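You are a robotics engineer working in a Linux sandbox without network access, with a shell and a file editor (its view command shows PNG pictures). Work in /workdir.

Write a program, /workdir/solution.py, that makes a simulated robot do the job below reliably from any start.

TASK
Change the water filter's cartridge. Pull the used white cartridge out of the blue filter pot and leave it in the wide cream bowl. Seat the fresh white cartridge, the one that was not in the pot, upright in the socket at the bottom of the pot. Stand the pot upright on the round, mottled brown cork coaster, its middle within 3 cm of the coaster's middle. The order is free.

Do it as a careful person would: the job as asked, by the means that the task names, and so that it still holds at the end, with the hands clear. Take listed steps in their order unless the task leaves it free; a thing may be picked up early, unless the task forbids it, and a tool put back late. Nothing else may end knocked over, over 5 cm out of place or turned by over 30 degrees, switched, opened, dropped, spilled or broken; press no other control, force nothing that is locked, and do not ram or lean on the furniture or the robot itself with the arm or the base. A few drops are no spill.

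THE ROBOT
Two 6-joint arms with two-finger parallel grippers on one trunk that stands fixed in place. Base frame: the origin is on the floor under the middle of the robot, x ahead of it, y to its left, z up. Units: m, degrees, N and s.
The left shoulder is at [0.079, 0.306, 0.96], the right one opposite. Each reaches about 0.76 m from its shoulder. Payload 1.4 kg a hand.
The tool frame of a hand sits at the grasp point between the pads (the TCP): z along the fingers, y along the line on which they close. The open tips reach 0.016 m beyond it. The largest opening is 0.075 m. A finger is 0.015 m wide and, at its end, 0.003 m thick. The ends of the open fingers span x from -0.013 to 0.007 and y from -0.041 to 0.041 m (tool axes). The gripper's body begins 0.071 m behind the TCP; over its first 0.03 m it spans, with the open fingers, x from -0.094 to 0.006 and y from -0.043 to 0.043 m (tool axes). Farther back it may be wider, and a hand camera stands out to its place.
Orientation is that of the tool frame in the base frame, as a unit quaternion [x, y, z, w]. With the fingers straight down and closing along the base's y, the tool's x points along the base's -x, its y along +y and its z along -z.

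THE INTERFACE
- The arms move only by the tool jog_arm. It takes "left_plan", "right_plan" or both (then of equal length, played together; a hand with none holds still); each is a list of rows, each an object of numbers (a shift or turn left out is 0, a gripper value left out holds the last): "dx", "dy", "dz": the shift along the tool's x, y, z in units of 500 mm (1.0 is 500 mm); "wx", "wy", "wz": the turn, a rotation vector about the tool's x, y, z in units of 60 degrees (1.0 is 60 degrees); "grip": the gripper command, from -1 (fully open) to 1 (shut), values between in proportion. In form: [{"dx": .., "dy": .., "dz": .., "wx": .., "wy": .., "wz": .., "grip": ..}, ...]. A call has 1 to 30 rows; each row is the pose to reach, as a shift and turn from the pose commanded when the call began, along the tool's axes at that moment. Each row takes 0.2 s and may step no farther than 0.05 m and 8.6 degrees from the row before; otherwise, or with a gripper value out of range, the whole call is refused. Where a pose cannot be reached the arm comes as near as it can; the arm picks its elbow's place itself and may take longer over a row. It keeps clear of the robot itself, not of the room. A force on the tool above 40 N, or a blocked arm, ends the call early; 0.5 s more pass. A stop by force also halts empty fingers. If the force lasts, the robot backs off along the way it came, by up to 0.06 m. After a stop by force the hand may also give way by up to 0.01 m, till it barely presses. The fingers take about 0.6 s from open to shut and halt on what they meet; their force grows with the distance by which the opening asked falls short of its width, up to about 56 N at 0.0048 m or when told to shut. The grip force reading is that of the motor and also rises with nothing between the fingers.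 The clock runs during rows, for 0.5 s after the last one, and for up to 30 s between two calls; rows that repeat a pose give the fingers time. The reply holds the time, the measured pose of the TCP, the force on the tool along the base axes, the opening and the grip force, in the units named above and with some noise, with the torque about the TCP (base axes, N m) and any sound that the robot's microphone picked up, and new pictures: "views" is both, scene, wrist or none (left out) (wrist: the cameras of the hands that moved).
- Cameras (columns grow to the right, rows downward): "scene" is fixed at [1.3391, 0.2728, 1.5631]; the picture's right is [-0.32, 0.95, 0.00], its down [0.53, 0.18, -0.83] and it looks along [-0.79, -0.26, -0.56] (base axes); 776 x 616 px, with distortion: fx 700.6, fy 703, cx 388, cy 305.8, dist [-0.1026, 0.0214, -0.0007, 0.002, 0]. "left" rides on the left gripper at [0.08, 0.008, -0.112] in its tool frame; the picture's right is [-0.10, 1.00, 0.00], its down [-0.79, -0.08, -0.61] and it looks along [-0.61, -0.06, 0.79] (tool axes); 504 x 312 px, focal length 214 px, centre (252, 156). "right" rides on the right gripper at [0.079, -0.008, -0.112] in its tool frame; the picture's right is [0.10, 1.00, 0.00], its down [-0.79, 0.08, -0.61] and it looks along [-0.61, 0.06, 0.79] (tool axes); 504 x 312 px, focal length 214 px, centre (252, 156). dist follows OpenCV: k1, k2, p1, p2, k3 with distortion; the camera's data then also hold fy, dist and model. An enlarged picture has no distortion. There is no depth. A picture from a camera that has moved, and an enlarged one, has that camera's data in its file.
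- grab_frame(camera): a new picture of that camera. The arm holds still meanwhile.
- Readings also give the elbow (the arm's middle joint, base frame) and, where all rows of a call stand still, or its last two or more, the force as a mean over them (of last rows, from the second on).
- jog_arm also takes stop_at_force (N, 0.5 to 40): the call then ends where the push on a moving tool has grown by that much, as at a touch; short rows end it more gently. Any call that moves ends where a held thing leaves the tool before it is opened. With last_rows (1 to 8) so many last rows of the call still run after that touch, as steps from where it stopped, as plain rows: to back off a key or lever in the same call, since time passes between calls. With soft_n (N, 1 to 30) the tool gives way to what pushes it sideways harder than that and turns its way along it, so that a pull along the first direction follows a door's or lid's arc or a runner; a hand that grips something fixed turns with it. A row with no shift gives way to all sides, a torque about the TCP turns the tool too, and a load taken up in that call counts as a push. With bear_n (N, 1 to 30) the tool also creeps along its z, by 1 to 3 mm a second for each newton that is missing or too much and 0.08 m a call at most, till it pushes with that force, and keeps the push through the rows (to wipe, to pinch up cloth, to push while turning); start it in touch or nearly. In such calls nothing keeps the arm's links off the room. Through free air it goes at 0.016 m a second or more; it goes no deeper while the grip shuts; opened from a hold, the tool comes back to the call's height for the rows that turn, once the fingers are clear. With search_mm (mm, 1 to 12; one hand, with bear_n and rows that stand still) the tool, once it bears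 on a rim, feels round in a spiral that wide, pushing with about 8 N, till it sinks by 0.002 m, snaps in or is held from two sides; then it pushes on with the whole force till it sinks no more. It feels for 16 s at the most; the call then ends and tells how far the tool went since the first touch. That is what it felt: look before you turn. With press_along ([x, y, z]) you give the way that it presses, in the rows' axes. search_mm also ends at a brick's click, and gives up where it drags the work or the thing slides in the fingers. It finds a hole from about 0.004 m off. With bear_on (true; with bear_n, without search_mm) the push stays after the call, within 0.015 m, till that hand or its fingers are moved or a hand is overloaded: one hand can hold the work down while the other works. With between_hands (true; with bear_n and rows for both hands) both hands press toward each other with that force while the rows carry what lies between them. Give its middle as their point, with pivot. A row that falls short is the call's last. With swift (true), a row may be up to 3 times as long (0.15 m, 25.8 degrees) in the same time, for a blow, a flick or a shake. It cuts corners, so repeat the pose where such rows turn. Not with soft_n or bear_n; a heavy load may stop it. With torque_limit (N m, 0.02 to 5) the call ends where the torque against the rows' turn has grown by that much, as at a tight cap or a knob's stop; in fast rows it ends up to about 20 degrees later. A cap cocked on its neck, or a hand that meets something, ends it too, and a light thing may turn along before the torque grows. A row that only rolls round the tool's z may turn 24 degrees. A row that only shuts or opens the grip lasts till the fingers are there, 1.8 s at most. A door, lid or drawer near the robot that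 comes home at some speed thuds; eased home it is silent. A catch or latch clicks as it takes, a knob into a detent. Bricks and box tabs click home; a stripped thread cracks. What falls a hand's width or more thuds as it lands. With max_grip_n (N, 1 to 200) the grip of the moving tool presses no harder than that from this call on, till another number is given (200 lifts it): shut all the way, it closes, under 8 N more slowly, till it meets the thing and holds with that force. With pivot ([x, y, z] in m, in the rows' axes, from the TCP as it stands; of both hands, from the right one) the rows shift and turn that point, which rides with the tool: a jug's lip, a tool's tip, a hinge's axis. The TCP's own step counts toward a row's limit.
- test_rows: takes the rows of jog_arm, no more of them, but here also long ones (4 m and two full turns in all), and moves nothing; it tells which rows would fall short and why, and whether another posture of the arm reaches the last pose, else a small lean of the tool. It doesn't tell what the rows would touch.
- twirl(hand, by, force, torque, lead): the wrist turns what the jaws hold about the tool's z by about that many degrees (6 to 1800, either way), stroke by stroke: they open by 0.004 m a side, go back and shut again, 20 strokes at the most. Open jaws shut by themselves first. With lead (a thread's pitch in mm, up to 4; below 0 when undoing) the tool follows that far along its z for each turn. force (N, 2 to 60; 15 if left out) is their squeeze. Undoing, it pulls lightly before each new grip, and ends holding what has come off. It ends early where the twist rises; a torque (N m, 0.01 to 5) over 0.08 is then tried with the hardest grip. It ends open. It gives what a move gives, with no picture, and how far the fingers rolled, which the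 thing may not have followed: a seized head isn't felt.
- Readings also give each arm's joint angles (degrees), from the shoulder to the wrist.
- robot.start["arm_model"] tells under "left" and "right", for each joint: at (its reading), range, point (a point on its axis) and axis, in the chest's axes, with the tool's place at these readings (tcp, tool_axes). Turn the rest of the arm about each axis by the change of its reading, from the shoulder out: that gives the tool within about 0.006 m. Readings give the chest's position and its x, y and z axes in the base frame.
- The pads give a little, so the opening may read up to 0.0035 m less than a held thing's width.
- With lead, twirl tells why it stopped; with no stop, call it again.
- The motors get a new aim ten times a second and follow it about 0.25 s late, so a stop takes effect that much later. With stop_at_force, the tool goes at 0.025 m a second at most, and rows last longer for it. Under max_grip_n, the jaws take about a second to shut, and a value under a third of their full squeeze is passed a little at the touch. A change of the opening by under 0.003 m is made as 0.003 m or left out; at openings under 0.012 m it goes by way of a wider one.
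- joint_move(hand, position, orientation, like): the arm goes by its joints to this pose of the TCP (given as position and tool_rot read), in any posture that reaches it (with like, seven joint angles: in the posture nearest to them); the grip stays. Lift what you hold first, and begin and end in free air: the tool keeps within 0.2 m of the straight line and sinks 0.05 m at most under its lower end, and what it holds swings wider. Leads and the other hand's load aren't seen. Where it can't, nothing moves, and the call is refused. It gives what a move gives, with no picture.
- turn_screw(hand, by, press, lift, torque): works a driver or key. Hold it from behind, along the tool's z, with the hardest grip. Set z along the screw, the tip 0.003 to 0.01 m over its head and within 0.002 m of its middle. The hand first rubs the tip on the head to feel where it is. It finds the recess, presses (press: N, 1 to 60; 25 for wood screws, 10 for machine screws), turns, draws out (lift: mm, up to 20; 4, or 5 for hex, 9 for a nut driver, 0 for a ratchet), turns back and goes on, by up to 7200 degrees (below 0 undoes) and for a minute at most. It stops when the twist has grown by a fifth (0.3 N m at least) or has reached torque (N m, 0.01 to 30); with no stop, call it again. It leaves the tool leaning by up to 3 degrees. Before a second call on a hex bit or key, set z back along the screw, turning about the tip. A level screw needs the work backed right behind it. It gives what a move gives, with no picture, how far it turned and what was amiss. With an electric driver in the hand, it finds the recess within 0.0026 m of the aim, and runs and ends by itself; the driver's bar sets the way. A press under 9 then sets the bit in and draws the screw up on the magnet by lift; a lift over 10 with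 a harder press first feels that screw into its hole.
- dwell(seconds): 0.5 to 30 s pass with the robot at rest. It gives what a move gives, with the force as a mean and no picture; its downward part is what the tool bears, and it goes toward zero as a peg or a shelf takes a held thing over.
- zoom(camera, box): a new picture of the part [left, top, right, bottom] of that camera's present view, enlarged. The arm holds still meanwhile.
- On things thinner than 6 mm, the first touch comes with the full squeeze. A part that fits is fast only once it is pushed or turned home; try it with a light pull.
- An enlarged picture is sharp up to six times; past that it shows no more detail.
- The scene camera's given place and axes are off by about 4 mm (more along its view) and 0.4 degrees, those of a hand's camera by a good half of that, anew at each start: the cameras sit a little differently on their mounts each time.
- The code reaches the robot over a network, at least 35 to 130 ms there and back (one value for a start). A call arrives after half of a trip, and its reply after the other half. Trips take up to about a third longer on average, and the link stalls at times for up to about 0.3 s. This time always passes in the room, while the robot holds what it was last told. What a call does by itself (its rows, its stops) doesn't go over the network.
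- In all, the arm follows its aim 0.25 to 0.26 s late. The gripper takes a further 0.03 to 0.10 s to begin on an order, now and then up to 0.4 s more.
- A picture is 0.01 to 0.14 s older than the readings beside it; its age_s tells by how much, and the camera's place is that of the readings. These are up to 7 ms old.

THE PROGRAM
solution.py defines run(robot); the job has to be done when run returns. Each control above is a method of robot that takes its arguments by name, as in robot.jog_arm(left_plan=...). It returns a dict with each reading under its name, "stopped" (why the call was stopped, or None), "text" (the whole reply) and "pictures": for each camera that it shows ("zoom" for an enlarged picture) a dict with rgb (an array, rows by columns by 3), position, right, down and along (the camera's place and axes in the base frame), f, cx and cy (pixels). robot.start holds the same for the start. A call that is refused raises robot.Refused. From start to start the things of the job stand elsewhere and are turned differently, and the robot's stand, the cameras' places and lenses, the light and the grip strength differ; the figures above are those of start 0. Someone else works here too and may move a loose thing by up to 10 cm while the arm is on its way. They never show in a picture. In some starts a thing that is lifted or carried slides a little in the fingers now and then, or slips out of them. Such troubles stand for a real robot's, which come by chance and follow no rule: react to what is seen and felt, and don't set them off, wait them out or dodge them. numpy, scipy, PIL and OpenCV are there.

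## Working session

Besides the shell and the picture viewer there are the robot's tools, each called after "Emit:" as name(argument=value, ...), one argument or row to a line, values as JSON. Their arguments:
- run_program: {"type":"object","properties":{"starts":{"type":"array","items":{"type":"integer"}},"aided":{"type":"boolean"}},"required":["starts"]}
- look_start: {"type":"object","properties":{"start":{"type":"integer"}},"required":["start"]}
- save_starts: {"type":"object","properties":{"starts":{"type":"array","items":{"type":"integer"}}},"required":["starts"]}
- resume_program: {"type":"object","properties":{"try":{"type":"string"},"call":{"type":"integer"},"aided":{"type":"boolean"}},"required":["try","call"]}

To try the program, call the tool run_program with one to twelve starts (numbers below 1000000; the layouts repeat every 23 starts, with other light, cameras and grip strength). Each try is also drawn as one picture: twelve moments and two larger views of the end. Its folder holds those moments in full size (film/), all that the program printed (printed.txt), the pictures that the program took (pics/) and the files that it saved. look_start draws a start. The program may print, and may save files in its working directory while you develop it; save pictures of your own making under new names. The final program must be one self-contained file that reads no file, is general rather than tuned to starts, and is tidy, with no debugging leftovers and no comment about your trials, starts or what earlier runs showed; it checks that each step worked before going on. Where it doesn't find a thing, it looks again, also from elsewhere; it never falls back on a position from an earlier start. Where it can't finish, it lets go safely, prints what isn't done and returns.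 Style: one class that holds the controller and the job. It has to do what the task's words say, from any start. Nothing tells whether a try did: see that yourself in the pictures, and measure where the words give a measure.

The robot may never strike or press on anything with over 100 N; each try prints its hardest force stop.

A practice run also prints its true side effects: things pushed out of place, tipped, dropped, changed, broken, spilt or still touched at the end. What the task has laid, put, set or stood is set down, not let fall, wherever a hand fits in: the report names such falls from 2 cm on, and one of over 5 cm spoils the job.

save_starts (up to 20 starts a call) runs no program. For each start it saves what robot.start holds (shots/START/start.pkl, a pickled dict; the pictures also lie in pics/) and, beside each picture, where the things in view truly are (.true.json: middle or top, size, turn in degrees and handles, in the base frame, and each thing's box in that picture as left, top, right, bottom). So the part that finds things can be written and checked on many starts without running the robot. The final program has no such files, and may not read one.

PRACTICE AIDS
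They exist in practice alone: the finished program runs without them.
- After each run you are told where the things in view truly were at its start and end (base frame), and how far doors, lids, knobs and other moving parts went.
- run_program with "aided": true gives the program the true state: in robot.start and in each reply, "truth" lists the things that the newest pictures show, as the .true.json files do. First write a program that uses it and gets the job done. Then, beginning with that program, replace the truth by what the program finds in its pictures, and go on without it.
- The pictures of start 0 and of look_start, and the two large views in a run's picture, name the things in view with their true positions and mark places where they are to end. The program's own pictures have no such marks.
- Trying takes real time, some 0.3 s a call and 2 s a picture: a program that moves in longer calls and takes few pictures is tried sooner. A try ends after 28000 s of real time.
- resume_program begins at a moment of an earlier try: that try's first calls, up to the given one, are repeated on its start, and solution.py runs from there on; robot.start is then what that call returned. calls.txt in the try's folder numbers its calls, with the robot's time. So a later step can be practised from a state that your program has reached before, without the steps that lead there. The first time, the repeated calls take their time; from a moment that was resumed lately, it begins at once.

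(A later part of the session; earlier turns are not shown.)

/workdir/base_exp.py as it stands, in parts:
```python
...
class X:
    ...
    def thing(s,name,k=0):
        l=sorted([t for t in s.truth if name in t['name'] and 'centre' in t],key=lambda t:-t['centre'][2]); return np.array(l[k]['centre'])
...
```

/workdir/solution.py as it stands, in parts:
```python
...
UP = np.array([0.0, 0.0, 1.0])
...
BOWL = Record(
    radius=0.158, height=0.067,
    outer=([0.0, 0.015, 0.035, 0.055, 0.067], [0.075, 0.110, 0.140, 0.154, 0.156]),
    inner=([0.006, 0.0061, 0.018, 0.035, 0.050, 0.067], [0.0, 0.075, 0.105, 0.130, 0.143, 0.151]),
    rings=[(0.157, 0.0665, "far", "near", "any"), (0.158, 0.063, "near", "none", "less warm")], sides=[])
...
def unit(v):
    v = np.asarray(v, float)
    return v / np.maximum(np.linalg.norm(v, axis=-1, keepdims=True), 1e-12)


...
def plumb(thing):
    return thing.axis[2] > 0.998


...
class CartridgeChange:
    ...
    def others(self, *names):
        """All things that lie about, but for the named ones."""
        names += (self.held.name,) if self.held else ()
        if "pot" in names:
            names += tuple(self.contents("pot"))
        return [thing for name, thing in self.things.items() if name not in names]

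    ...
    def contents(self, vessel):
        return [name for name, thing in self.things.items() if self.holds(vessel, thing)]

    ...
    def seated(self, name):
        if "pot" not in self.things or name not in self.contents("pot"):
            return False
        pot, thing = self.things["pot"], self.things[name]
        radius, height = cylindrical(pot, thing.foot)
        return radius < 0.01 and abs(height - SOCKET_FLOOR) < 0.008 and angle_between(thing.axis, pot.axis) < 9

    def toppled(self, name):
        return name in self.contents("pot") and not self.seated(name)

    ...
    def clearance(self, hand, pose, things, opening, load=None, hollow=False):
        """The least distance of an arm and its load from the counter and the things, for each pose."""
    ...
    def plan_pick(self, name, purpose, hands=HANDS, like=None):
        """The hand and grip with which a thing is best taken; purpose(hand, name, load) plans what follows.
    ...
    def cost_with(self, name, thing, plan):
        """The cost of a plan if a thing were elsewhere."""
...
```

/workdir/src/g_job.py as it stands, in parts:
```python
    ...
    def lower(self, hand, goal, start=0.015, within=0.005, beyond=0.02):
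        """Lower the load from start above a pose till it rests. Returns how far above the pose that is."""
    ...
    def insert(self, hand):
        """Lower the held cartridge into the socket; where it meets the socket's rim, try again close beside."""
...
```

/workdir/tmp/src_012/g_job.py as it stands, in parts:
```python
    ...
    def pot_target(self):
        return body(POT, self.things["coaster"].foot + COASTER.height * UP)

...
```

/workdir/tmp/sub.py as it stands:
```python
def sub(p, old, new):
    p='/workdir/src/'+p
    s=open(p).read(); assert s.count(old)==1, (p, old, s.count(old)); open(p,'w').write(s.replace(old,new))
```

```bash
cd /workdir; cat src/ee_look.py
```

```text
    # ------------------------------------------------------------ looking

    def lens_at(self, hand, pose):
        """The view that a hand's camera has at a pose."""
        lens = self.lenses[hand]
        return Record(**{**vars(lens), "eye": pose[0] + pose[1] @ lens.eye, "axes": lens.axes @ pose[1].T})

    def picture(self, camera, thing=None, margin=0.03):
        """A new view in the base frame, enlarged round a thing if one is given, with the arms masked."""
        if camera == "scene":
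            whole = Record(**{**vars(self.scene), "eye": self.scene.eye + self.scene_shift})
        else:
            whole = self.lens_at(camera, self.pose(camera))
        box = np.zeros(4)
        if thing is not None:
            pixels = project(whole, surface_points(thing))
            border = margin * pixels_per_metre(whole, middle(thing))
            box = np.clip([pixels.min(0) - border, pixels.max(0) + border], 0, whole.size).ravel()
        extent = box[2:] - box[:2]
        if extent.min() > 16 and (extent / whole.size).max() < 0.75:
            view = make_view(self.robot.zoom(camera=camera, box=[int(b) for b in box])["pictures"]["zoom"])
        else:
            view = make_view(self.robot.grab_frame(camera=camera)["pictures"][camera])
        if camera == "scene":
            view.eye = view.eye + self.scene_shift
            for hand in HANDS:
                mask_balls(view, *arm_balls(self.arms[hand], *self.pose(hand), self.width(hand)))
        else:
            (position, axes), (read, frame) = self.pose(camera), self.read_pose(camera)
            view.eye, view.axes = position + axes @ frame.T @ (view.eye - read), view.axes @ frame @ axes.T
            centres, radii = fingers(self.arms[camera], self.width(camera))
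            mask_balls(view, position + centres @ axes.T, radii)
        return view

    def look_pose(self, hand, name, near):
        """A pose, like the one given, from which the hand's camera looks down on a thing's top."""
        thing, (position, axes) = self.things[name], near
        forward = unit(axes[:, 2] * [1, 1, 0] + 0.1 * heading(azimuth_of(self.arms[hand], position)))
        back, up, dip = grid(np.arange(0.0, 0.19, 0.03), np.arange(0.03, 0.16, 0.02), np.arange(-40, 21, 10))
        poses = (position - np.outer(back, forward) + np.outer(up, UP),
                 turn(np.outer(np.radians(dip), np.cross(forward, UP))) @ axes)
        lens = self.lenses[hand]
        points = surface_points(thing)
        top = points[points[:, 2] > points[:, 2].max() - 0.07]
        framed = in_picture(lens, project(lens, (top - poses[0][:, None]) @ poses[1]), 12).mean(1)
        sight = poses[0] + poses[1] @ lens.eye - [*middle(thing)[:2], points[:, 2].max()]
        elevation = np.degrees(np.arcsin(unit(sight) @ (thing.axis if upright(thing) else UP)))
        costs = (self.pose_cost(hand, poses, self.others(), self.width(hand) + 0.02, self.load(hand))
                 + 3 * (back + up) + np.abs(dip) / 80 + 4 * (1 - framed) + np.maximum(22 - elevation, 0) / 10)
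        costs += [self.hiding_cost(hand, pose, name) for pose in zip(*poses)]
        k = np.argmin(costs + self.variety(len(costs)))
        if costs[k] >= UNFIT:
            raise RuntimeError(f"the {hand} hand cannot get a look")
        return poses[0][k], poses[1][k]

    def vantage(self, hand, points, things):
        """A high pose from which the hand's camera sees, past the things, many of the points from near by."""
        arm, lens = self.arms[hand], self.lenses[hand]
        toward = np.radians(azimuth_of(arm, points.mean(0)))
        joints = self.chance.uniform([toward - 0.5, 0.9, 0.6, 0.2, -0.7, -1.9],
                                     [toward + 0.5, 2.0, 2.0, 1.65, 0.7, 1.9], (12000, 6))
        positions, axes = self.with_droop(hand, *solve_pose(arm, joints)[:2])
        eyes = positions + axes @ lens.eye
        framed = in_picture(lens, project(lens, (points - positions[:, None]) @ axes), 25).mean(1)
        costs = np.linalg.norm((eyes - points.mean(0))[:, :2], axis=1) - framed
        costs += UNFIT * (np.minimum(positions[:, 2], eyes[:, 2]) < COUNTER_Z + POT.height + 0.05)
        k = min(np.argsort(costs)[:100], key=lambda k: costs[k] - 2 * np.mean(
            visible(self.lens_at(hand, (positions[k], axes[k])), points, things)))
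        return positions[k], axes[k]

    def sight(self, hand, name, span, lean=3.0):
        """Measure a resting thing with a hand's camera, and by it how the hand droops. Returns the view."""
        guess = self.things[name]
        view = self.picture(hand, guess, span + 0.01)
        seen = fit_hard(view, guess, self.in_view(name), span, (span, span, 0.008), lean if upright(guess) else 10.0)
        position, _ = self.pose(hand)
        fix = turn_onto(seen.axis, rested(seen, guess).axis)
        thing = body(seen.shape, position + fix @ (seen.foot - position), fix @ seen.axis)
        drop = thing.foot[2] - guess.foot[2]
        near = abs(drop) < 0.03 and flat_distance(middle(seen), middle(guess)) < 1.5 * span + 0.01
        if seen.support < 0.58 or seen.count < 45 or angle_between(seen.axis, thing.axis) > 10 or not near:
            if guess.shape is CARTRIDGE:
                self.lose(name)
            raise RuntimeError(f"{TITLES[name]} is not where it was seen")
        droop = self.droop[hand]
        droop.twist = droop.twist + rotvec(fix) @ stance(azimuth_of(self.arms[hand], position))
        droop.drop += drop
        view.eye, view.axes = position + fix @ (view.eye - position) - drop * UP, view.axes @ fix.T
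        self.place(name, rested(thing, guess))
        return view

    def sight_content(self, view, name, must_show=True):
        """Measure a cartridge that is in the pot."""
        guess, others = self.things[name], self.in_view(name)
        seen = (fit(view, guess, others, 0.008, (0.004,) * 3, 2.0) if self.seated(name)
                else fit_hard(view, guess, others, 0.015, (0.01,) * 3, 15.0))
        if seen.support > 0.6 and seen.count >= 25:
            self.place(name, seen)
        elif must_show:
            self.lose(name)
            raise RuntimeError(f"{TITLES[name]} is not in the pot as expected")

    def sight_load(self, hand):
        """Measure how the load hangs in the fingers: a cartridge with the hand's camera, the pot from afar."""
        guess = self.carried()
        camera, span, enough = ("scene", 0.025, 0.6) if guess.shape is POT else (hand, 0.012, 0.75)
        view = self.picture(camera, guess, span + 0.01)
        others = self.in_view(self.held.name, *self.contents(self.held.name))
        seen = fit_hard(view, guess, others, span, (0.008,) * 3, 8.0)
        position, axes = self.pose(hand)
        if guess.shape is CARTRIDGE and seen.support <= enough:      # it may have swung round the grasp point
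            view, enough = self.picture(hand), 0.8
            swings = turn(np.radians([(0, y, z) for y in range(-45, 46, 15) for z in (-15, 0, 15)]) @ axes.T)
            fits = [fit(view, moved(guess, position - swing @ position, swing), others, span, (0.008,) * 3, 8.0)
                    for swing in swings]
            seen = max(fits, key=lambda seen: seen.support * (seen.count > 45))
        if seen.support > enough and seen.count > 45:
            self.held.load = in_tool_frame(seen, position, axes)

    def align_scene(self, name):
        """Shift the scene camera's frame so that it sees a thing where a hand's camera has just seen it."""
        thing = self.things[name]
        seen = fit_hard(self.picture("scene", thing, 0.04), thing, self.in_view(name), 0.03, (0.02,) * 3, 1.0)
        if seen.support > 0.6 and seen.count > 70:
            self.scene_shift = middle(thing) - middle(seen)
            for other in self.others(name):
                shifted = body(other.shape, other.foot + self.scene_shift, other.axis)
                other.foot = levelled(shifted, self.scene.eye + self.scene_shift, other).foot

    def confirm(self, camera, name, guess, view=None):
        """Fit a resting thing closely in a view, or else in a new, enlarged picture."""
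        in_pot, coaster, others = self.holds("pot", guess), self.last_pose("coaster"), self.in_view(name)
        if name == "pot" and coaster and flat_distance(guess.foot, coaster.foot) < COASTER.radius:
            guess = body(POT, [*guess.foot[:2], coaster.foot[2] + COASTER.height], guess.axis)
        lean = 15.0 if not plumb(guess) else 1.0 if camera == "scene" else 3.0
        view, span = (view, 0.0) if view else (self.picture(camera, guess, 0.027), 0.012)
        if in_pot:
            thing = seen = fit_hard(view, guess, others, 0.0, (0.01,) * 3, 15.0)
        else:
            view = masked(view, others) if guess.shape is CARTRIDGE else view
            seen = fit(view, guess, others, span, (0.02, 0.02, 0.006), lean)
            like = body(POT, guess.foot, seen.axis) if name == "pot" and not plumb(guess) else guess
            thing = rested(levelled(seen, view.eye, guess) if camera == "scene" else seen, like)
        shown = min(seen.count, len(outline(view, guess, others, 96)[0]))
        share = shown / len(outline(view, seen, count=96, whole=True)[0])
        support = seen.support - 0.12 * in_pot      # the many edges in the pot bear out wrong poses too
        ample = 0.65 if in_pot or camera == "scene" else 0.85
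        return Record(thing=thing, support=support, share=share, score=support * min(1.0, share / ample))

    def pot_searches(self, view):
        """Lists of poses in which a cartridge may stand or lean in the pot, in a view from above."""
        pot = self.things["pot"]
        models = [leaning((pot.foot[2] + 0.065) * UP, azimuth, lean) for lean in range(0, 99, 14)
                  for azimuth in np.linspace(0, 360, min(lean // 3 + 1, 24), endpoint=False)]
        opening = masked(view, [], pot.foot + circle(POT.inner[1][-1] - 0.003, POT.height, 24))
        colours = partial(white_knob, against_counter(view, [pot]))
        found = search(opening, models, pot.foot[:2, None] + [-0.05, 0.05], colours, alike=10.0)
        yield [guess for guess in found if cylindrical(pot, surface_points(guess))[0].max() < POT.radius]

    def searches(self, camera, view, name):
        """Lists of poses in which a thing may be in a view: standing or, after a fall, leaning or lying."""
        shape, last = SHAPES[name], self.last_pose(name)
        known = [thing for thing in self.in_view(name, "used", "fresh") if thing.shape is not BOWL]
        colours = partial(colours_on_counter, against_counter(view, known)) if known and shape is not POT else None
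        clear = masked(view, self.in_view(name, *self.contents(name)))
        radius = 0.35 if shape is CARTRIDGE else 0.2
        area = middle(last)[:2, None] + [-radius, radius] if last else WORK_AREA
        yield search(clear, [body(shape, COUNTER_Z * UP)], area, colours)
        if shape is POT and last:
            models = [body(POT, (COUNTER_Z + lean / 3000) * UP, stance(azimuth, lean)[:, 2])
                      for lean in (8, 16) for azimuth in range(0, 360, 30)]
            yield search(clear, models, last.foot[:2, None] + [-0.1, 0.1], alike=10.0)
        if shape is not CARTRIDGE:
            return
        before = self.scene if camera == "scene" and last else None
        azimuths = range(0, 360, 15)
        if "bowl" in self.things:
            floor = self.things["bowl"].foot + BOWL.inner[0][0] * UP
            models = [body(shape, floor[2] * UP), *(lying(np.zeros(3), azimuth, floor[2]) for azimuth in azimuths)]
            found = search(clear, models, floor[:2, None] + [-0.1, 0.1], None, before)
            yield [guess for guess in found if self.holds("bowl", guess)]
        yield search(clear, [lying(np.zeros(3), azimuth) for azimuth in azimuths], area, colours, before)

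    def candidates(self, camera, name, in_pot=False):
        """The poses that a camera's whole view makes likely for a thing, and that leave room for the others."""
        view = self.picture(camera)
        for guesses in self.pot_searches(view) if in_pot else self.searches(camera, view, name):
            if SHAPES[name] is CARTRIDGE:
                guesses = [guess for guess in guesses if all(
                    gap(other, middle(guess), hollow=middle(guess)[2] > COUNTER_Z + 0.06) > 0.012
                    for other in self.others(name, "coaster", "bowl"))]
            fits = sorted((self.confirm(camera, name, guess, view) for guess in guesses), key=lambda seen: -seen.score)
            yield from (seen.thing for seen in fits[:3] if seen.score > 0.45)

    def locate(self, name, camera="scene", in_pot=False):
        """Find a thing where it was, or else anywhere in a camera's view or in the pot. Returns whether it is known.

        If its place is hidden, it is taken to be still there unless it shows plainly somewhere else.
        """
        enough = 0.5 if name == "pot" else 0.65
        plain = 0.8 if SHAPES[name] is CARTRIDGE else 0.7
        best, hidden = Record(score=0.0), False
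        if name in self.things:
            best = self.confirm(camera, name, self.things[name])
            hidden = best.share < 0.15
            if hidden:
                enough = plain = 0.85
            elif best.share < 0.55 and best.support > enough:
                return True
        if best.score < plain:
            for guess in self.candidates(camera, name, in_pot):
                best = max(best, self.confirm(camera, name, guess), key=lambda seen: seen.score)
                if best.score > plain:
                    break
        if best.score >= enough:
            self.place(name, best.thing)
        return best.score >= enough or hidden

    def has_moved(self, name):
        """Look whether a thing is now somewhere else."""
        before = self.things[name].foot
        return self.locate(name) and flat_distance(before, self.things[name].foot) > 0.012

    def survey(self):
        """Bring what is known up to date with the scene camera. Returns the names of the things not found."""
        for name in ("pot", "bowl", "coaster", "fresh", "used"):
            if name == "used" and not self.last_pose(name):
                if "pot" in self.things:
                    self.place(name, body(CARTRIDGE, self.things["pot"].foot + SOCKET_FLOOR * UP))
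            elif not (name in self.contents("pot") or (self.held and self.held.name == name)):
                if not self.locate(name):
                    self.lose(name)
                elif upright(self.things[name]):
                    self.ground += list((self.things[name].foot + circle(SHAPES[name].outer[1][0], 0.0))[:, :2])
        return [name for name in SHAPES if name not in self.things]

    def scan(self, name, points, in_pot=False):
        """Look for a thing among points with one hand's camera and then the other's. Returns whether it was found."""
        for hand in self.nearest_first(points.mean(0)):
            self.set_opening(hand, GRIP_OPENING)
            self.travel(hand, self.vantage(hand, points, self.others()))
            if in_pot:
                self.sight(hand, "pot", 0.04)
            found = self.locate(name, hand, in_pot)
            self.park(hand)
            if in_pot:
                self.locate("pot")
            if found:
                return True
        return False

    def pot_inside(self):
        return self.things["pot"].foot + np.vstack([circle(0.03, 0.05), circle(0.055, 0.09), circle(0.068, 0.126)])

    def scan_pot(self, name):
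        """Look in the empty pot for a cartridge that has gone missing. Returns whether it is there."""
        possible = SHAPES[name] is CARTRIDGE and name in self.astray and "pot" in self.things
        return possible and not self.contents("pot") and self.locate("pot") and self.scan(name, self.pot_inside(), True)

    def scan_counter(self, name):
        """Look for a thing round where it was, and then all over the counter."""
        x, y = grid(*(np.arange(low + 0.1, high - 0.1, 0.07) for low, high in WORK_AREA))
        points, last = np.stack([x, y, 0 * x + COUNTER_Z + 0.03], -1), self.last_pose(name)
        if not last or not self.scan(name, points[np.argsort(np.linalg.norm(points - last.foot, axis=1))[:30]]):
            self.scan(name, points)

    def look_around(self):
        """Take the hands out of the way and find all things, looking again from elsewhere for missing ones."""
        if not self.things:
            self.survey()
        for elsewhere in (False, True):
            for hand in HANDS:
                self.park(hand, elsewhere)
            for name, thing in list(self.astray.items()):
                if self.holds("pot", thing) and not elsewhere:
                    self.scan_pot(name)
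            missing = self.survey()
            if not missing:
                return
        for name in missing:
            if (name != "used" or name in self.astray) and not self.scan_pot(name):
                self.scan_counter(name)
        if not self.last_pose("used"):
            self.survey()
```

```bash
cd /workdir; cat src/f_plan.py
```

```text
    # ------------------------------------------------------------ planning

    def cartridge_grips(self, hand, thing, height):
        """Tool poses that take a cartridge at a height above its foot, and how much they are disliked.

        Where the arm is too short, the grasp point stays back and the fingers' ends do the work.
        """
        if upright(thing):
            swing, tilt, askew = grid(np.arange(-45, 46, 15), np.r_[0:70:5, 70:96:2.5], np.arange(-48, 49, 12))
            swing = swing - askew / 4.5      # keeps the grasp point in line with the arm as the hand rolls
            height += np.interp(tilt, [70, 80], [0.0, 0.004])[:, None]
        else:
            swing, tilt, askew = grid(np.arange(-90, 91, 15), np.arange(0, 81, 5), [0, -15, 15, 180])
        azimuth = azimuth_of(self.arms[hand], middle(thing)) + swing
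        along = thing.axis @ tool_axes(azimuth, tilt)
        axes = tool_axes(azimuth, tilt, np.degrees(np.arctan(along[:, 1] / (along[:, 0] + 1e-9))) + askew)
        position = np.broadcast_to(thing.foot + height * thing.axis, (len(axes), 3))
        short = np.zeros(len(axes))
        for _ in range(3):
            short = np.clip(short + 0.002 - self.slack(hand, backed((position, axes), short[:, None])), 0, 0.03)
        cost = np.abs(swing) / 150 + np.abs(tilt - 45) / 150 + np.abs(askew) % 180 / 24 + (short / 0.005) ** 2
        if np.mean(height) > SHOULDER:      # the fingers have to pass the cartridge's body, on their wide or slim side
            along = thing.axis @ axes
            cost += tightness(np.where(along[:, 0] < 0, 0.4, 0.2) - along[:, 2], 0.25 * (not upright(thing)) + 0.01)
        if self.holds("pot", thing) and not upright(thing):
            short += 0.005
        return *backed((position, axes), short[:, None]), cost

    def rim_grips(self, hand, thing):
        """Tool poses that take the pot by its rim, with the fingers along the wall, and how much they are disliked."""
        swing, tilt, side = grid(np.arange(-45, 46, 15), np.arange(25, 76, 5), [-1, 1])
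        azimuth = azimuth_of(self.arms[hand], thing.foot) + swing + 7 * side
        depth = np.interp(tilt, [45, 75], [0.013, 0.004])
        offset = (np.outer(POT.height - depth, UP) + 0.066 * side[:, None] * heading(azimuth + 90)
                  + np.interp(tilt, [45, 75], [0.0, 0.010])[:, None] * heading(azimuth))
        tip = turn_onto(UP, thing.axis)
        cost = np.abs(swing) / 150 + np.abs(tilt - 45) / 150 + (np.maximum(tilt - 45, 0) / 25) ** 2
        return thing.foot + offset @ tip.T, tip @ tool_axes(azimuth, tilt), cost

    def plan_pick(self, name, purpose, hands=HANDS, like=None):
        """The hand and grip with which a thing is best taken; purpose(hand, name, load) plans what follows.

        With like, an earlier plan, only small changes to that are weighed.
        """
        thing, things = self.things[name], self.others(name, "coaster")
        mark = "pot" if self.holds("pot", thing) else name
        holds = ([(like.height, like.opening)] if like else [(None, GRIP_OPENING)] if name == "pot"
                 else HOLDS[:1] if upright(thing) else HOLDS if mark == name
                 else NARROW_HOLDS[:1] if angle_between(thing.axis, UP) < 70 else NARROW_HOLDS)
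        best = Record(cost=UNFIT)
        for hand, (height, opening) in itertools.product(hands, holds):
            positions, axes, costs = self.cartridge_grips(hand, thing, height) if height else self.rim_grips(hand, thing)
            if like:
                change = np.linalg.norm(rotvec(axes @ like.pose[1].T), axis=1) / 0.35
                costs += change + UNFIT * ((change > 1) | (np.linalg.norm(positions - like.pose[0], axis=1) > 0.05))
            else:
                costs += self.variety(len(costs))
            for back, weight in ((0.0, 1.0), (STANDOFF, 0.5)):
                positions, axes, costs = (part[costs < min(best.cost, UNFIT / 2)] for part in (positions, axes, costs))
                if len(costs):
                    costs += weight * self.pose_cost(hand, backed((positions, axes), back), things, opening, hollow=True)
            onward = {}
            for k in np.argsort(costs):
                if costs[k] >= best.cost:
                    break
                pose = positions[k], axes[k]
                load = as_gripped(thing, *pose)
                key = (*np.round(load.axis * 15), np.round(load.foot[1] * 20))
                if key not in onward:
                    onward[key] = purpose(hand, name, load).cost
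                    if self.seated(name):
                        onward[key] += self.plan_socket(hand, name, load).cost
                cost = costs[k] + onward[key]
                if cost < best.cost:
                    cost += self.hiding_cost(hand, backed(pose, STANDOFF), mark)
                if cost < best.cost:
                    best = Record(cost=cost, hand=hand, pose=pose, height=height, opening=opening)
        return best

    def best_release(self, hand, name, load, feet, frames, cost):
        """Of the given places and stances for a load, the one where the hand best comes, lets go and leaves."""
        position, axes = tool_for(load, feet, frames)
        things, opening = self.others(name, "coaster"), opening_for(load)
        cost = cost + self.pose_cost(hand, (position, axes), things, opening)
        cost += self.reach_cost(hand, (position + 0.025 * UP, axes)) / 2
        ok = cost < UNFIT
        if ok.any():
            cost[ok] += self.pose_cost(hand, backed((position[ok], axes[ok]), STANDOFF), things, opening) / 2
        k = np.argmin(cost)
        return Record(cost=cost[k], foot=feet[k], frame=frames[k])

    def plan_put(self, hand, name, load, target, turned=0.0):
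        """The best way to stand or lay a load as a target is; the hand is best turned so far from the arm's line."""
        if not upright(target):
            lean, spin = grid([LYING, 55, 115], np.arange(0, 360, 15))
            frames = stance(foot_azimuth(target), lean, spin)
            lowest = (surface_points(body(CARTRIDGE, np.zeros(3))) @ frames[:, 2].T).min(0)
            feet = target.foot - np.outer(CARTRIDGE.outer[1][0] + lowest, UP)
            return self.best_release(hand, name, load, feet, frames, np.abs(lean - LYING) / 10)
        swing, lean = grid(np.arange(-45, 46, 15), [0] if load.shape is POT else np.arange(-15, 16, 5))
        feet = target.foot + np.outer(load.shape.outer[1][0] * np.abs(np.sin(np.radians(lean))), UP)
        frames = stance(azimuth_of(self.arms[hand], target.foot) + turned + swing, lean)
        return self.best_release(hand, name, load, feet, frames, np.abs(swing) / 150 + (lean / 14) ** 2)

    def putting(self, target, turned=0.0):
        return partial(self.plan_put, target=target, turned=turned)

    def pot_target(self):
        return body(POT, self.things["coaster"].foot + COASTER.height * UP)

    def plan_coaster(self, hand, name, load):
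        return self.plan_put(hand, name, load, self.pot_target())

    def plan_socket(self, hand, name, load):
        """The best way to lower a cartridge into the pot: upright, or as nearly so as the rim allows."""
        foot = self.things["pot"].foot
        swing, slant = grid(np.arange(-45, 46, 15), [0.0, -2.5, -5.0])
        azimuth = azimuth_of(self.arms[hand], foot) + swing
        frames = stance(azimuth, slant)
        cost = np.abs(swing) / 150 - slant / 4 + self.reach_cost(hand, tool_for(load, foot + 0.085 * UP, frames))
        cost += self.pose_cost(hand, tool_for(load, foot + SOCKET_FLOOR * UP, frames),
                               self.others("used", "fresh", "coaster"), opening_for(load), hollow=True)
        leans = np.arange(0, 21, 5)
        entry = np.array([self.reach_cost(hand, tool_for(load, foot + OVER_POT * UP, stance(azimuth, lean))) + lean / 25
                          for lean in leans])
        k = np.argmin(cost + entry.min(0))
        return Record(cost=cost[k] + entry[:, k].min(), frame=frames[k],
                      entry=stance(azimuth[k], leans[np.argmin(entry[:, k])]))

    def plan_bowl(self, hand, name, load):
        """The best way to set a cartridge down in the bowl, so that it falls or tips as little as can be."""
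        bowl = self.things["bowl"]
        toward = azimuth_of(self.arms[hand], bowl.foot)
        angles = np.hstack([grid([-20, 0, 20], [-12, 0, 6, 12, 18, 24, 32, 50, 70], [0]),
                            grid(np.arange(0, 360, 45), [LYING], np.arange(0, 360, 30))])
        ahead, aside, k = grid(np.arange(-0.09, 0.01, 0.015), [-0.04, 0.0, 0.04], np.arange(angles.shape[1]))
        swing, lean, spin = angles[:, k]
        frames = stance(toward + swing, lean, spin)
        feet = bowl.foot + np.outer(ahead, heading(toward)) + np.outer(aside, heading(toward + 90))
        feet -= (lean == LYING)[:, None] * frames[:, :, 2] * CARTRIDGE.height / 2
        points = feet[:, None] + surface_points(body(CARTRIDGE, np.zeros(3))) @ np.swapaxes(frames, 1, 2)
        radius, height = cylindrical(bowl, points)
        feet += np.outer((np.interp(radius, BOWL.inner[1][1:], BOWL.inner[0][1:]) - height).max(1), UP)
        fall = feet[:, 2] + frames[:, 2, 2] * CARTRIDGE.height / 2 - CARTRIDGE.radius - bowl.foot[2] - BOWL.inner[0][0]
        off_centre = np.hypot(ahead, aside)
        stays = (np.abs(lean) < 20) & (off_centre < 0.07)
        cost = (off_centre / 0.1) ** 2 + np.where(stays, (lean / 20) ** 2 + np.abs(swing) / 150, 0.6 + fall / 0.02)
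        return self.best_release(hand, name, load, feet, frames, cost)

    def cost_with(self, name, thing, plan):
        """The cost of a plan if a thing were elsewhere."""
        actual = self.things
        self.things = {key: body(other.shape, other.foot, other.axis) for key, other in actual.items()}
        self.place(name, thing)
        cost = plan().cost
        self.things = actual
        return cost

    def free_spots(self, name):
        """Points with room for a thing on the part of the counter that things have stood on, handiest first."""
        x, y = grid(np.arange(0.25, 0.9, 0.04), np.arange(-0.7, 0.7, 0.04))
        spots = np.stack([x, y, 0 * x + COUNTER_Z], -1)
        hull = cv2.convexHull(np.array(self.ground, np.float32))
        depth = np.array([cv2.pointPolygonTest(hull, tuple(spot[:2]), True) for spot in spots])
        room = np.min([np.linalg.norm((spots - middle(thing))[:, :2], axis=1) - thing.shape.radius
                       for thing in self.others(name)], axis=0) - SHAPES[name].radius
        good = (depth > SHAPES[name].outer[1][0]) & (room > 0.03)
        far = np.min([np.linalg.norm((spots - arm.base)[:, :2], axis=1) for arm in self.arms.values()], axis=0)
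        return spots[good][np.argsort((far - np.minimum(room, 0.1))[good])]

    def plan_relay(self, name, purpose, bound):
        """Where to stand or lay a thing in order to take it anew, if that costs less than bound; else None."""
        thing, spots = self.things[name], self.free_spots(name)
        options = [(0.4, body(thing.shape, spot), purpose) for spot in spots[:24]
                   if not upright(thing) or flat_distance(spot, thing.foot) > 0.03]
        if not upright(thing):
            options += [(1.6, lying(spot, azimuth), self.putting(body(CARTRIDGE, spot)))
                        for spot in spots[:12:4] for azimuth in range(0, 360, 45)]
        best = None
        for cost, target, onward in options:
            if cost < bound:
                cost += self.cost_with(name, target, lambda: self.plan_pick(name, onward))
            if cost < bound:
                cost += self.plan_pick(name, self.putting(target)).cost
            if cost < bound:
                bound, best = cost, target
        return best
```

```bash
cd /workdir; cat src/g_job.py
```

```text
    # ------------------------------------------------------------ handling

    def choose_grip(self, name, purpose, hands=HANDS, like=None):
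        plan = self.plan_pick(name, purpose, hands, like)
        if plan.cost >= UNFIT:
            raise RuntimeError(f"{TITLES[name]} is out of reach")
        return plan

    def approach(self, name, purpose):
        """Bring open fingers round a thing, measuring it with the hand's camera on the way. Returns the grip."""
        mark = "pot" if name in self.contents("pot") else name
        plan = self.choose_grip(name, purpose)
        hand = plan.hand
        self.set_opening(hand, plan.opening)
        if self.toppled(name):
            self.travel(hand, self.vantage(hand, self.pot_inside(), self.others(name)))
        else:
            self.travel(hand, self.look_pose(hand, mark, plan.pose))
        view = self.sight(hand, mark, 0.04)
        if mark != name:
            self.sight_content(view, name)
        if mark == "pot" and not self.scene_shift.any():
            self.align_scene(mark)
        plan = self.choose_grip(name, purpose, [hand])
        self.set_opening(hand, plan.opening)
        self.travel(hand, backed(plan.pose, 0.06 if name == "pot" else STANDOFF), 0.02)
        view = self.sight(hand, mark, 0.015, 1.0)
        if self.toppled(name):
            self.sight_content(view, name, must_show=False)
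        plan = self.choose_grip(name, purpose, [hand], plan)
        if mark != "pot" and self.slack(hand, plan.pose) < 0.008:
            self.reach_down(hand, plan)
        else:
            self.line(hand, backed(plan.pose, 0.018), 0.01, 0.005)
            if self.toppled(name) and self.miss(hand, backed(plan.pose, 0.018)) > 0.008:
                raise RuntimeError(f"the fingers do not get at {TITLES[name]} in the pot")
            self.line(hand, plan.pose, 0.006, 0.003, 5)
        return plan

    def reach_down(self, hand, plan):
        """An arm sways as it straightens, so stretch it above a far cartridge and only then come down."""
        self.set_opening(hand, plan.opening - 0.008 * (plan.height > SHOULDER))
        for pose in (self.pose(hand), plan.pose):
            self.line(hand, raised(pose, 0.04), 0.01, 0.008, 3)
        for distance in (0.032, 0.024, 0.016, 0.008, 0.0):
            self.line(hand, raised(plan.pose, distance), 0.005, 0.004, 3)

    def pick(self, name, purpose):
        """Take hold of a thing and lift it. Returns the hand."""
        plan = self.approach(name, purpose)
        hand = plan.hand
        load = as_gripped(self.things[name], *self.pose(hand))
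        self.set_opening(hand, 0.0)
        width = self.width(hand)
        least, most = (0.002, 0.018) if name == "pot" else (0.009, 0.024) if plan.height > SHOULDER else (0.035, 0.06)
        if not least < width < most:
            self.back_off(hand, plan.opening)
            raise RuntimeError(f"the fingers shut to {width:.3f} m, not on {TITLES[name]}")
        self.held = Record(hand=hand, name=name, load=load, width=width)
        self.lift(hand)
        return hand

    def lift(self, hand):
        """Raise the load off the counter, or out of the pot, and see how it hangs."""
        position, axes = self.pose(hand)
        if not self.holds("pot", self.carried()):
            inward = -heading(azimuth_of(self.arms[hand], position))
            ways = position + CARRY * UP + np.outer([0.0, 0.01, 0.02], inward)
            k = np.argmin(self.reach_cost(hand, (ways, np.array([axes] * 3))) + [0, 0.1, 0.2])
            for _ in range(4):
                if self.pose(hand)[0][2] < ways[k, 2] - 0.008:
                    self.follow(hand, straight(self.pose(hand), (ways[k], axes)), 0.008)
        elif upright(self.carried()):
            plan, foot = self.plan_socket(hand, self.held.name, self.held.load), self.last_pose("pot").foot
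            self.shift(hand, 0.035 * UP, 0.008)
            self.line(hand, tool_for(self.held.load, foot + 0.085 * UP, plan.frame), within=0.008)
            self.line(hand, tool_for(self.held.load, foot + OVER_POT * UP, plan.entry), within=0.008)
        else:
            tilts = np.radians(np.arange(0, 41, 5))
            ways = turn(np.outer(tilts, np.cross(heading(azimuth_of(self.arms[hand], position)), UP))) @ axes
            self.shift(hand, 0.02 * UP, 0.008)
            for height in (0.11, OVER_POT + 0.035):
                places = self.last_pose("pot").foot + height * UP - ways @ middle(self.held.load)
                k = np.argmin(self.reach_cost(hand, (places, ways)) + 2 * tilts)
                self.line(hand, (places[k], ways[k]), 0.01, 0.008)
        self.sight_load(hand)

    def lower(self, hand, goal, start=0.015, within=0.005, beyond=0.02):
        """Lower the load from start above a pose till it rests. Returns how far above the pose that is."""
        self.line(hand, (goal[0] + start * UP, goal[1]), 0.008, within, 5)
        heights = []
        for _ in range(25 + int(start / 0.005)):
            position, axes = self.pose(hand)
            heights.append(position[2] - goal[0][2])
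            pressing = self.aims[hand][0][2] < self.read_pose(hand)[0][2] - 0.002
            if heights[-1] < -beyond or (pressing and len(heights) > 2 and heights[-3] - heights[-1] < 0.003):
                break
            self.follow(hand, straight((position, axes), (np.r_[goal[0][:2], position[2] - 0.005], goal[1])), 0.005)
        return heights[-1]

    def back_off(self, hand, opening):
        """Open the fingers and draw them back along themselves, and upward where the bowl's rim is in the way."""
        self.set_opening(hand, opening)
        position, axes = self.pose(hand)
        rises, bowl = np.array([0.0, 0.5, 1.5]), [thing for thing in self.others() if thing.shape is BOWL]
        ways = 0.055 * unit(np.outer(rises, UP) - axes[:, 2])
        room = sum(np.minimum(self.clearance(hand, (position + share * ways, np.array([axes] * 3)), bowl, opening), 0.01)
                   for share in (0.5, 1.0))
        self.shift(hand, ways[np.argmax(room - 0.002 * rises)])

    def release(self, hand, level):
        """Let go of the load where it rests, on a surface at a level."""
        self.follow(hand, straight(self.pose(hand), self.pose(hand)), 0.005, relax=True)
        held, thing, self.held = self.held, self.carried(), None
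        self.place(held.name, body(thing.shape, [*thing.foot[:2], level]) if upright(thing) or thing.shape is POT
                   else lying(middle(thing), foot_azimuth(thing), level))
        self.back_off(hand, opening_for(held.load))

    def put(self, hand, purpose, mark=None):
        """Carry the load to where purpose plans it and set it down; mark names the thing that this depends on."""
        def bring():
            plan = purpose(hand, name, self.held.load)
            if plan.cost >= UNFIT:
                raise RuntimeError(f"{TITLES[name]} cannot be put there as it is held")
            self.travel(hand, tool_for(self.held.load, plan.foot + CARRY * UP, plan.frame), 0.02)
            return plan

        name = self.held.name
        for _ in range(3):
            bring()
            if not (mark and self.has_moved(mark)):
                break
        self.sight_load(hand)
        plan = bring()
        goal = tool_for(self.held.load, plan.foot, plan.frame)
        level = surface_points(moved(self.held.load, *goal))[:, 2].min()
        if self.lower(hand, goal) > 0.018:
            raise RuntimeError(f"something is in the way of {TITLES[name]}")
        self.release(hand, level)

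    def carry(self, name, purpose, mark=None):
        self.put(self.pick(name, purpose), purpose, mark)

    def relay(self, name, purpose, bearable=1.4):
        """Make a thing handier if it is awkward to take it straight to its end. Returns whether that was done.

        It is put at another spot. If it has toppled in the pot where no hand gets at it, the pot is turned
        so that the knob points away from the arm, or else brought nearer.
        """
        direct = self.plan_pick(name, purpose).cost
        if direct < bearable:
            return False
        target = self.plan_relay(name, purpose, min(direct, AWKWARD) if self.toppled(name) else direct)
        if target:
            self.carry(name, self.putting(target))
        elif self.toppled(name) and direct > AWKWARD:
            pot = self.things["pot"]
            outward = azimuth_of(self.arms[self.nearest_first(pot.foot)[0]], pot.foot)
            askew = (outward - foot_azimuth(self.things[name])) % 360 - 180
            spots = [] if abs(askew) > 45 else self.free_spots("pot")
            self.carry("pot", self.putting(body(POT, spots[0]) if len(spots) else pot, np.clip(askew, -60, 60)))
            self.lose(name)
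        else:
            return False
        return True

    def insert(self, hand):
        """Lower the held cartridge into the socket; where it meets the socket's rim, try again close beside."""
        def above(height, frame, offset=(0.0, 0.0, 0.0)):
            return tool_for(self.held.load, self.things["pot"].foot + height * UP + frame @ offset, frame)

        plan = self.plan_socket(hand, self.held.name, self.held.load)
        if plan.cost >= UNFIT:
            raise RuntimeError("the socket is out of reach")
        self.travel(hand, above(OVER_POT, plan.entry), 0.02)
        self.sight_load(hand)
        for height, span, lean in ((0.085, 0.015, 2.0), (0.06, 0.008, 0.4)):
            self.line(hand, above(height, plan.frame), 0.01, 0.004)
            self.sight(hand, "pot", span, lean)
        for offset in [np.zeros(3), *(0.004 * heading([0, 180, 60, 240, 120, 300])), *circle(0.008, 0.0, 8)]:
            goal = above(SOCKET_FLOOR, plan.frame, offset)
            if self.lower(hand, goal, SOCKET_TOP - SOCKET_FLOOR + 0.01, 0.002, 0.01) < 0.008:
                return
            self.shift(hand, 0.015 * UP, 0.008)
        raise RuntimeError("the cartridge does not go into the socket")

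    def recover(self):
        """After a trouble: put down what is held, and draw the hands back from what they touch."""
        if self.held:
            hand, name = self.held.hand, self.held.name
            self.lift(hand)
            self.survey()
            spots = self.free_spots(name)[:12]
            targets = [self.things[name], *(body(SHAPES[name], spot) for spot in spots)]
            if not upright(self.carried()) and name != "pot":
                targets += [lying(spot, azimuth) for spot in spots[::3] for azimuth in range(0, 360, 45)]
            purposes = [self.putting(target) for target in targets]
            self.put(hand, min(purposes, key=lambda purpose: purpose(hand, name, self.held.load).cost))
        for hand in HANDS:
            pose, width = self.pose(hand), self.width(hand)
            if pose[0][2] > COUNTER_Z and self.clearance(hand, pose, self.others(), width) < 0.01:
                if width > 0.002:
                    self.back_off(hand, max(GRIP_OPENING, min(width + 0.005, FULL_OPENING)))
                else:
                    self.shift(hand, 0.04 * UP)

    def let_go(self):
        """Set down what is still held right where it is, and take the hands away."""
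        if self.held:
            hand, (position, axes) = self.held.hand, self.pose(self.held.hand)
            height = surface_points(self.carried())[:, 2].min() - COUNTER_Z
            self.lower(hand, (position - height * UP, axes), height)
            self.release(hand, COUNTER_Z)
        for hand in HANDS:
            self.park(hand)

    # ------------------------------------------------------------ the job

    def move_pot(self):
        if not self.relay("pot", self.plan_coaster):
            self.carry("pot", self.plan_coaster, "coaster")

    def discard_used(self):
        if not self.relay("used", self.plan_bowl, AWKWARD):
            self.carry("used", self.plan_bowl, "bowl")

    def seat_fresh(self):
        if self.relay("fresh", self.plan_socket):
            return
        hand = self.pick("fresh", self.plan_socket)
        frame = self.plan_socket(hand, "fresh", self.held.load).frame
        near = tool_for(self.held.load, self.things["pot"].foot + 0.09 * UP, frame)
        self.travel(hand, self.look_pose(hand, "pot", near), 0.025)
        self.sight(hand, "pot", 0.04)
        self.sight_load(hand)
        self.insert(hand)
        near = self.pose(hand)
        self.release(hand, self.things["pot"].foot[2] + SOCKET_FLOOR)
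        self.travel(hand, self.look_pose(hand, "pot", near))
        self.sight_content(self.sight(hand, "pot", 0.015), "fresh")

    def undone(self):
        """The parts of the job that are not done, each with its step and the things that it needs."""
        parts = [(self.on_coaster(), self.move_pot, {"pot", "coaster"}, "the pot is not on the coaster"),
                 ("used" in self.contents("bowl"), self.discard_used, {"used", "bowl", "pot"},
                  "the used cartridge is not in the bowl"),
                 (self.seated("fresh"), self.seat_fresh, {"fresh", "pot", "used"},
                  "the fresh cartridge is not in the socket")]
        return [Record(step=step, needs=needs, words=words) for done, step, needs, words in parts if not done]

    def next_step(self):
        """The step that is due, or None when there is none that can be taken.

        The pot is emptied before it is carried, unless its cartridge is much easier to get at on the coaster.
        """
        steps = [part.step for part in self.undone() if part.needs <= set(self.things) and self.troubles[part.step] < 8]
        if "used" in self.contents("pot"):
            steps = [step for step in steps if step != self.seat_fresh]
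        if self.toppled("used") or self.toppled("fresh"):
            steps.sort(key=lambda step: (step == self.move_pot) == plumb(self.things["pot"]))
        elif self.seated("used") and plumb(self.things["pot"]) and steps == [self.move_pot, self.discard_used]:
            later = self.cost_with("pot", self.pot_target(), lambda: self.plan_pick("used", self.plan_bowl))
            if self.plan_pick("used", self.plan_bowl).cost < later + 0.7:
                steps.reverse()
        return min(steps, key=lambda step: self.troubles[step] // 4, default=None)

    def run(self):
        """Look, take the step that is due and look again, till the job is done or nothing more can be."""
        for _ in range(24):
            step = None
            try:
                self.recover()
                self.look_around()
                step = self.next_step()
                if step is None:
                    break
                step()
            except (RuntimeError, self.robot.Refused) as trouble:
                print(f"Trouble: {trouble}.")
                self.troubles[step] += 1
        try:
            self.let_go()
        except (RuntimeError, self.robot.Refused) as trouble:
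            print(f"Trouble: {trouble}.")
        for name in SHAPES.keys() - self.things.keys():
            print(f"Not found: {TITLES[name]}.")
        print("\n".join(f"Not done: {part.words}." for part in self.undone()) or "The job is done.")


def run(robot):
    CartridgeChange(robot).run()
```

```bash
cd /workdir; python3 - <<'EOF'
import sys; sys.path.insert(0,'tmp')
from sub import sub
sub('g_job.py', '''        if self.lower(hand, goal) > 0.018:
''', '''        if all(self.lower(hand, goal) > 0.018 for _ in range(2)):      # friction alone may halt the first go
''')
sub('g_job.py', '''        if self.toppled("used") or self.toppled("fresh"):
            steps.sort(key=lambda step: (step == self.move_pot) == plumb(self.things["pot"]))
        elif self.seated("used") and plumb(self.things["pot"]) and steps == [self.move_pot, self.discard_used]:
            later = self.cost_with("pot", self.pot_target(), lambda: self.plan_pick("used", self.plan_bowl))
            if self.plan_pick("used", self.plan_bowl).cost < later + 0.7:
                steps.reverse()
''', '''        if "used" in self.contents("pot") and plumb(self.things["pot"]) and len(steps) == 2:
            later = self.cost_with("pot", self.pot_target(), lambda: self.plan_pick("used", self.plan_bowl))
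            if self.plan_pick("used", self.plan_bowl).cost < later + (0.7 if self.seated("used") else 2.5):
                steps.reverse()
        elif self.toppled("used") or self.toppled("fresh"):
            steps.sort(key=lambda step: (step == self.move_pot) == plumb(self.things["pot"]))
''')
sub('g_job.py', '''        rises, bowl = np.array([0.0, 0.5, 1.5]), [thing for thing in self.others() if thing.shape is BOWL]
        ways = 0.055 * unit(np.outer(rises, UP) - axes[:, 2])
        room = sum(np.minimum(self.clearance(hand, (position + share * ways, np.array([axes] * 3)), bowl, opening), 0.01)
                   for share in (0.5, 1.0))
''', '''        rises, bowl = np.array([0.0, 0.5, 1.5]), [thing for thing in self.others() if thing.shape is BOWL]
        ways, frames = 0.055 * unit(np.outer(rises, UP) - axes[:, 2]), np.array([axes] * len(rises))
        room = sum(np.minimum(self.clearance(hand, (position + share * ways, frames), bowl, opening), 0.01)
                   for share in (0.5, 1.0))
''')
EOF
./build.sh final; awk 'length > 120 {print FILENAME": "FNR": "length}' solution.py; python3 -m pyflakes solution.py 2>&1 | head; cat mkexp.py; cat tmp/e_far.py; cat lg.sh
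```

```text
1731 solution.py
solution.py: 1304: 121
solution.py: 1313: 121
python3.13: No module named pyflakes
"""mkexp.py run body.py : experiment that embeds the start data of a run"""
import sys, pickle, base64, zlib, numpy as np
st, calls = pickle.load(open(f'runs/{sys.argv[1]}/calls.pkl','rb'))
st = dict(st); st.pop('truth', None)
st['pictures'] = {k: {a: (b if a != 'rgb' else np.asarray(b).shape) for a, b in p.items()} for k, p in st['pictures'].items()}
blob = base64.b64encode(zlib.compress(repr(st).encode())).decode()
open('tmp/exp.py','w').write(f'''
import base64 as _b, zlib as _z
def resumed(robot):
    st = eval(_z.decompress(_b.b64decode("{blob}")).decode(), {{"array": np.array, "np": np}})
    for p in st["pictures"].values(): p["rgb"] = np.zeros(p["rgb"], np.uint8)
    r = _Robot(robot); now = r.start; r.start = st
    me = CartridgeChange(r)
    me.reading = {{**st, **now}}
    me.aims = {{hand: me.read_pose(hand) for hand in HANDS}}
    return me
''' + open(sys.argv[2]).read())
LIMIT = 110
def run(robot):
    me = resumed(robot)
    T = body(CARTRIDGE, [0.808, -0.14, 0.914])
    me.things = {"fresh": body(CARTRIDGE, [0.8225, -0.142, 0.914]), "pot": body(POT, [0.505, 0.092, 0.92]), "bowl": body(BOWL, [0.807, 0.139, 0.914])}
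    me.droop["right"] = Record(drop=-0.0168, twist=np.radians([-0.62, -3.4, 0]))
    cnt = [0]
    def scene(tag):
        v = me.picture("scene", T, 0.06)
        cnt[0] += 1
        cv2.imwrite(f"scene_{cnt[0]:02d}_{tag}.png", v.rgb[:, :, ::-1].astype(np.uint8))
        r = me.robot.grab_frame(camera="right")
        cv2.imwrite(f"hand_{cnt[0]:02d}_{tag}.png", np.asarray(r["pictures"]["right"]["rgb"])[:, :, ::-1].astype(np.uint8))
        k = in_tool_frame(me.things["fresh"], *me.pose("right"))
        print(tag, me.reading["right_position"], me.width("right"), "knob", ((k.foot + KNOB * k.axis) * 1000).round(1), [(t.get("centre"), t.get("tilt")) for t in r["truth"] if "cartridge" in t["name"]][-1:])
    so = me.set_opening
    def set_opening(hand, o):
        if o == 0: scene("before")
        so(hand, o)
        if o == 0: scene("after")
    me.set_opening = set_opening
    try:
        me.pick("fresh", me.putting(body(CARTRIDGE, [0.6, -0.12, 0.914])))
        scene("lifted")
    except Exception:
        print(_tb.format_exc()[-500:]); scene("end")
#!/bin/bash
# lg.sh run pattern before after
grep -v "^ *truth\|known\|> locate\|< locate\|> park\|> sight\|> relay\|< relay" runs/$1/log.txt | sed 's/^ *//; s/jog_arm //; s/cpu=.*//; s/  */ /g' | grep -m${5:-1} -B$3 -A$4 -- "$2" | cut -c1-200
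```

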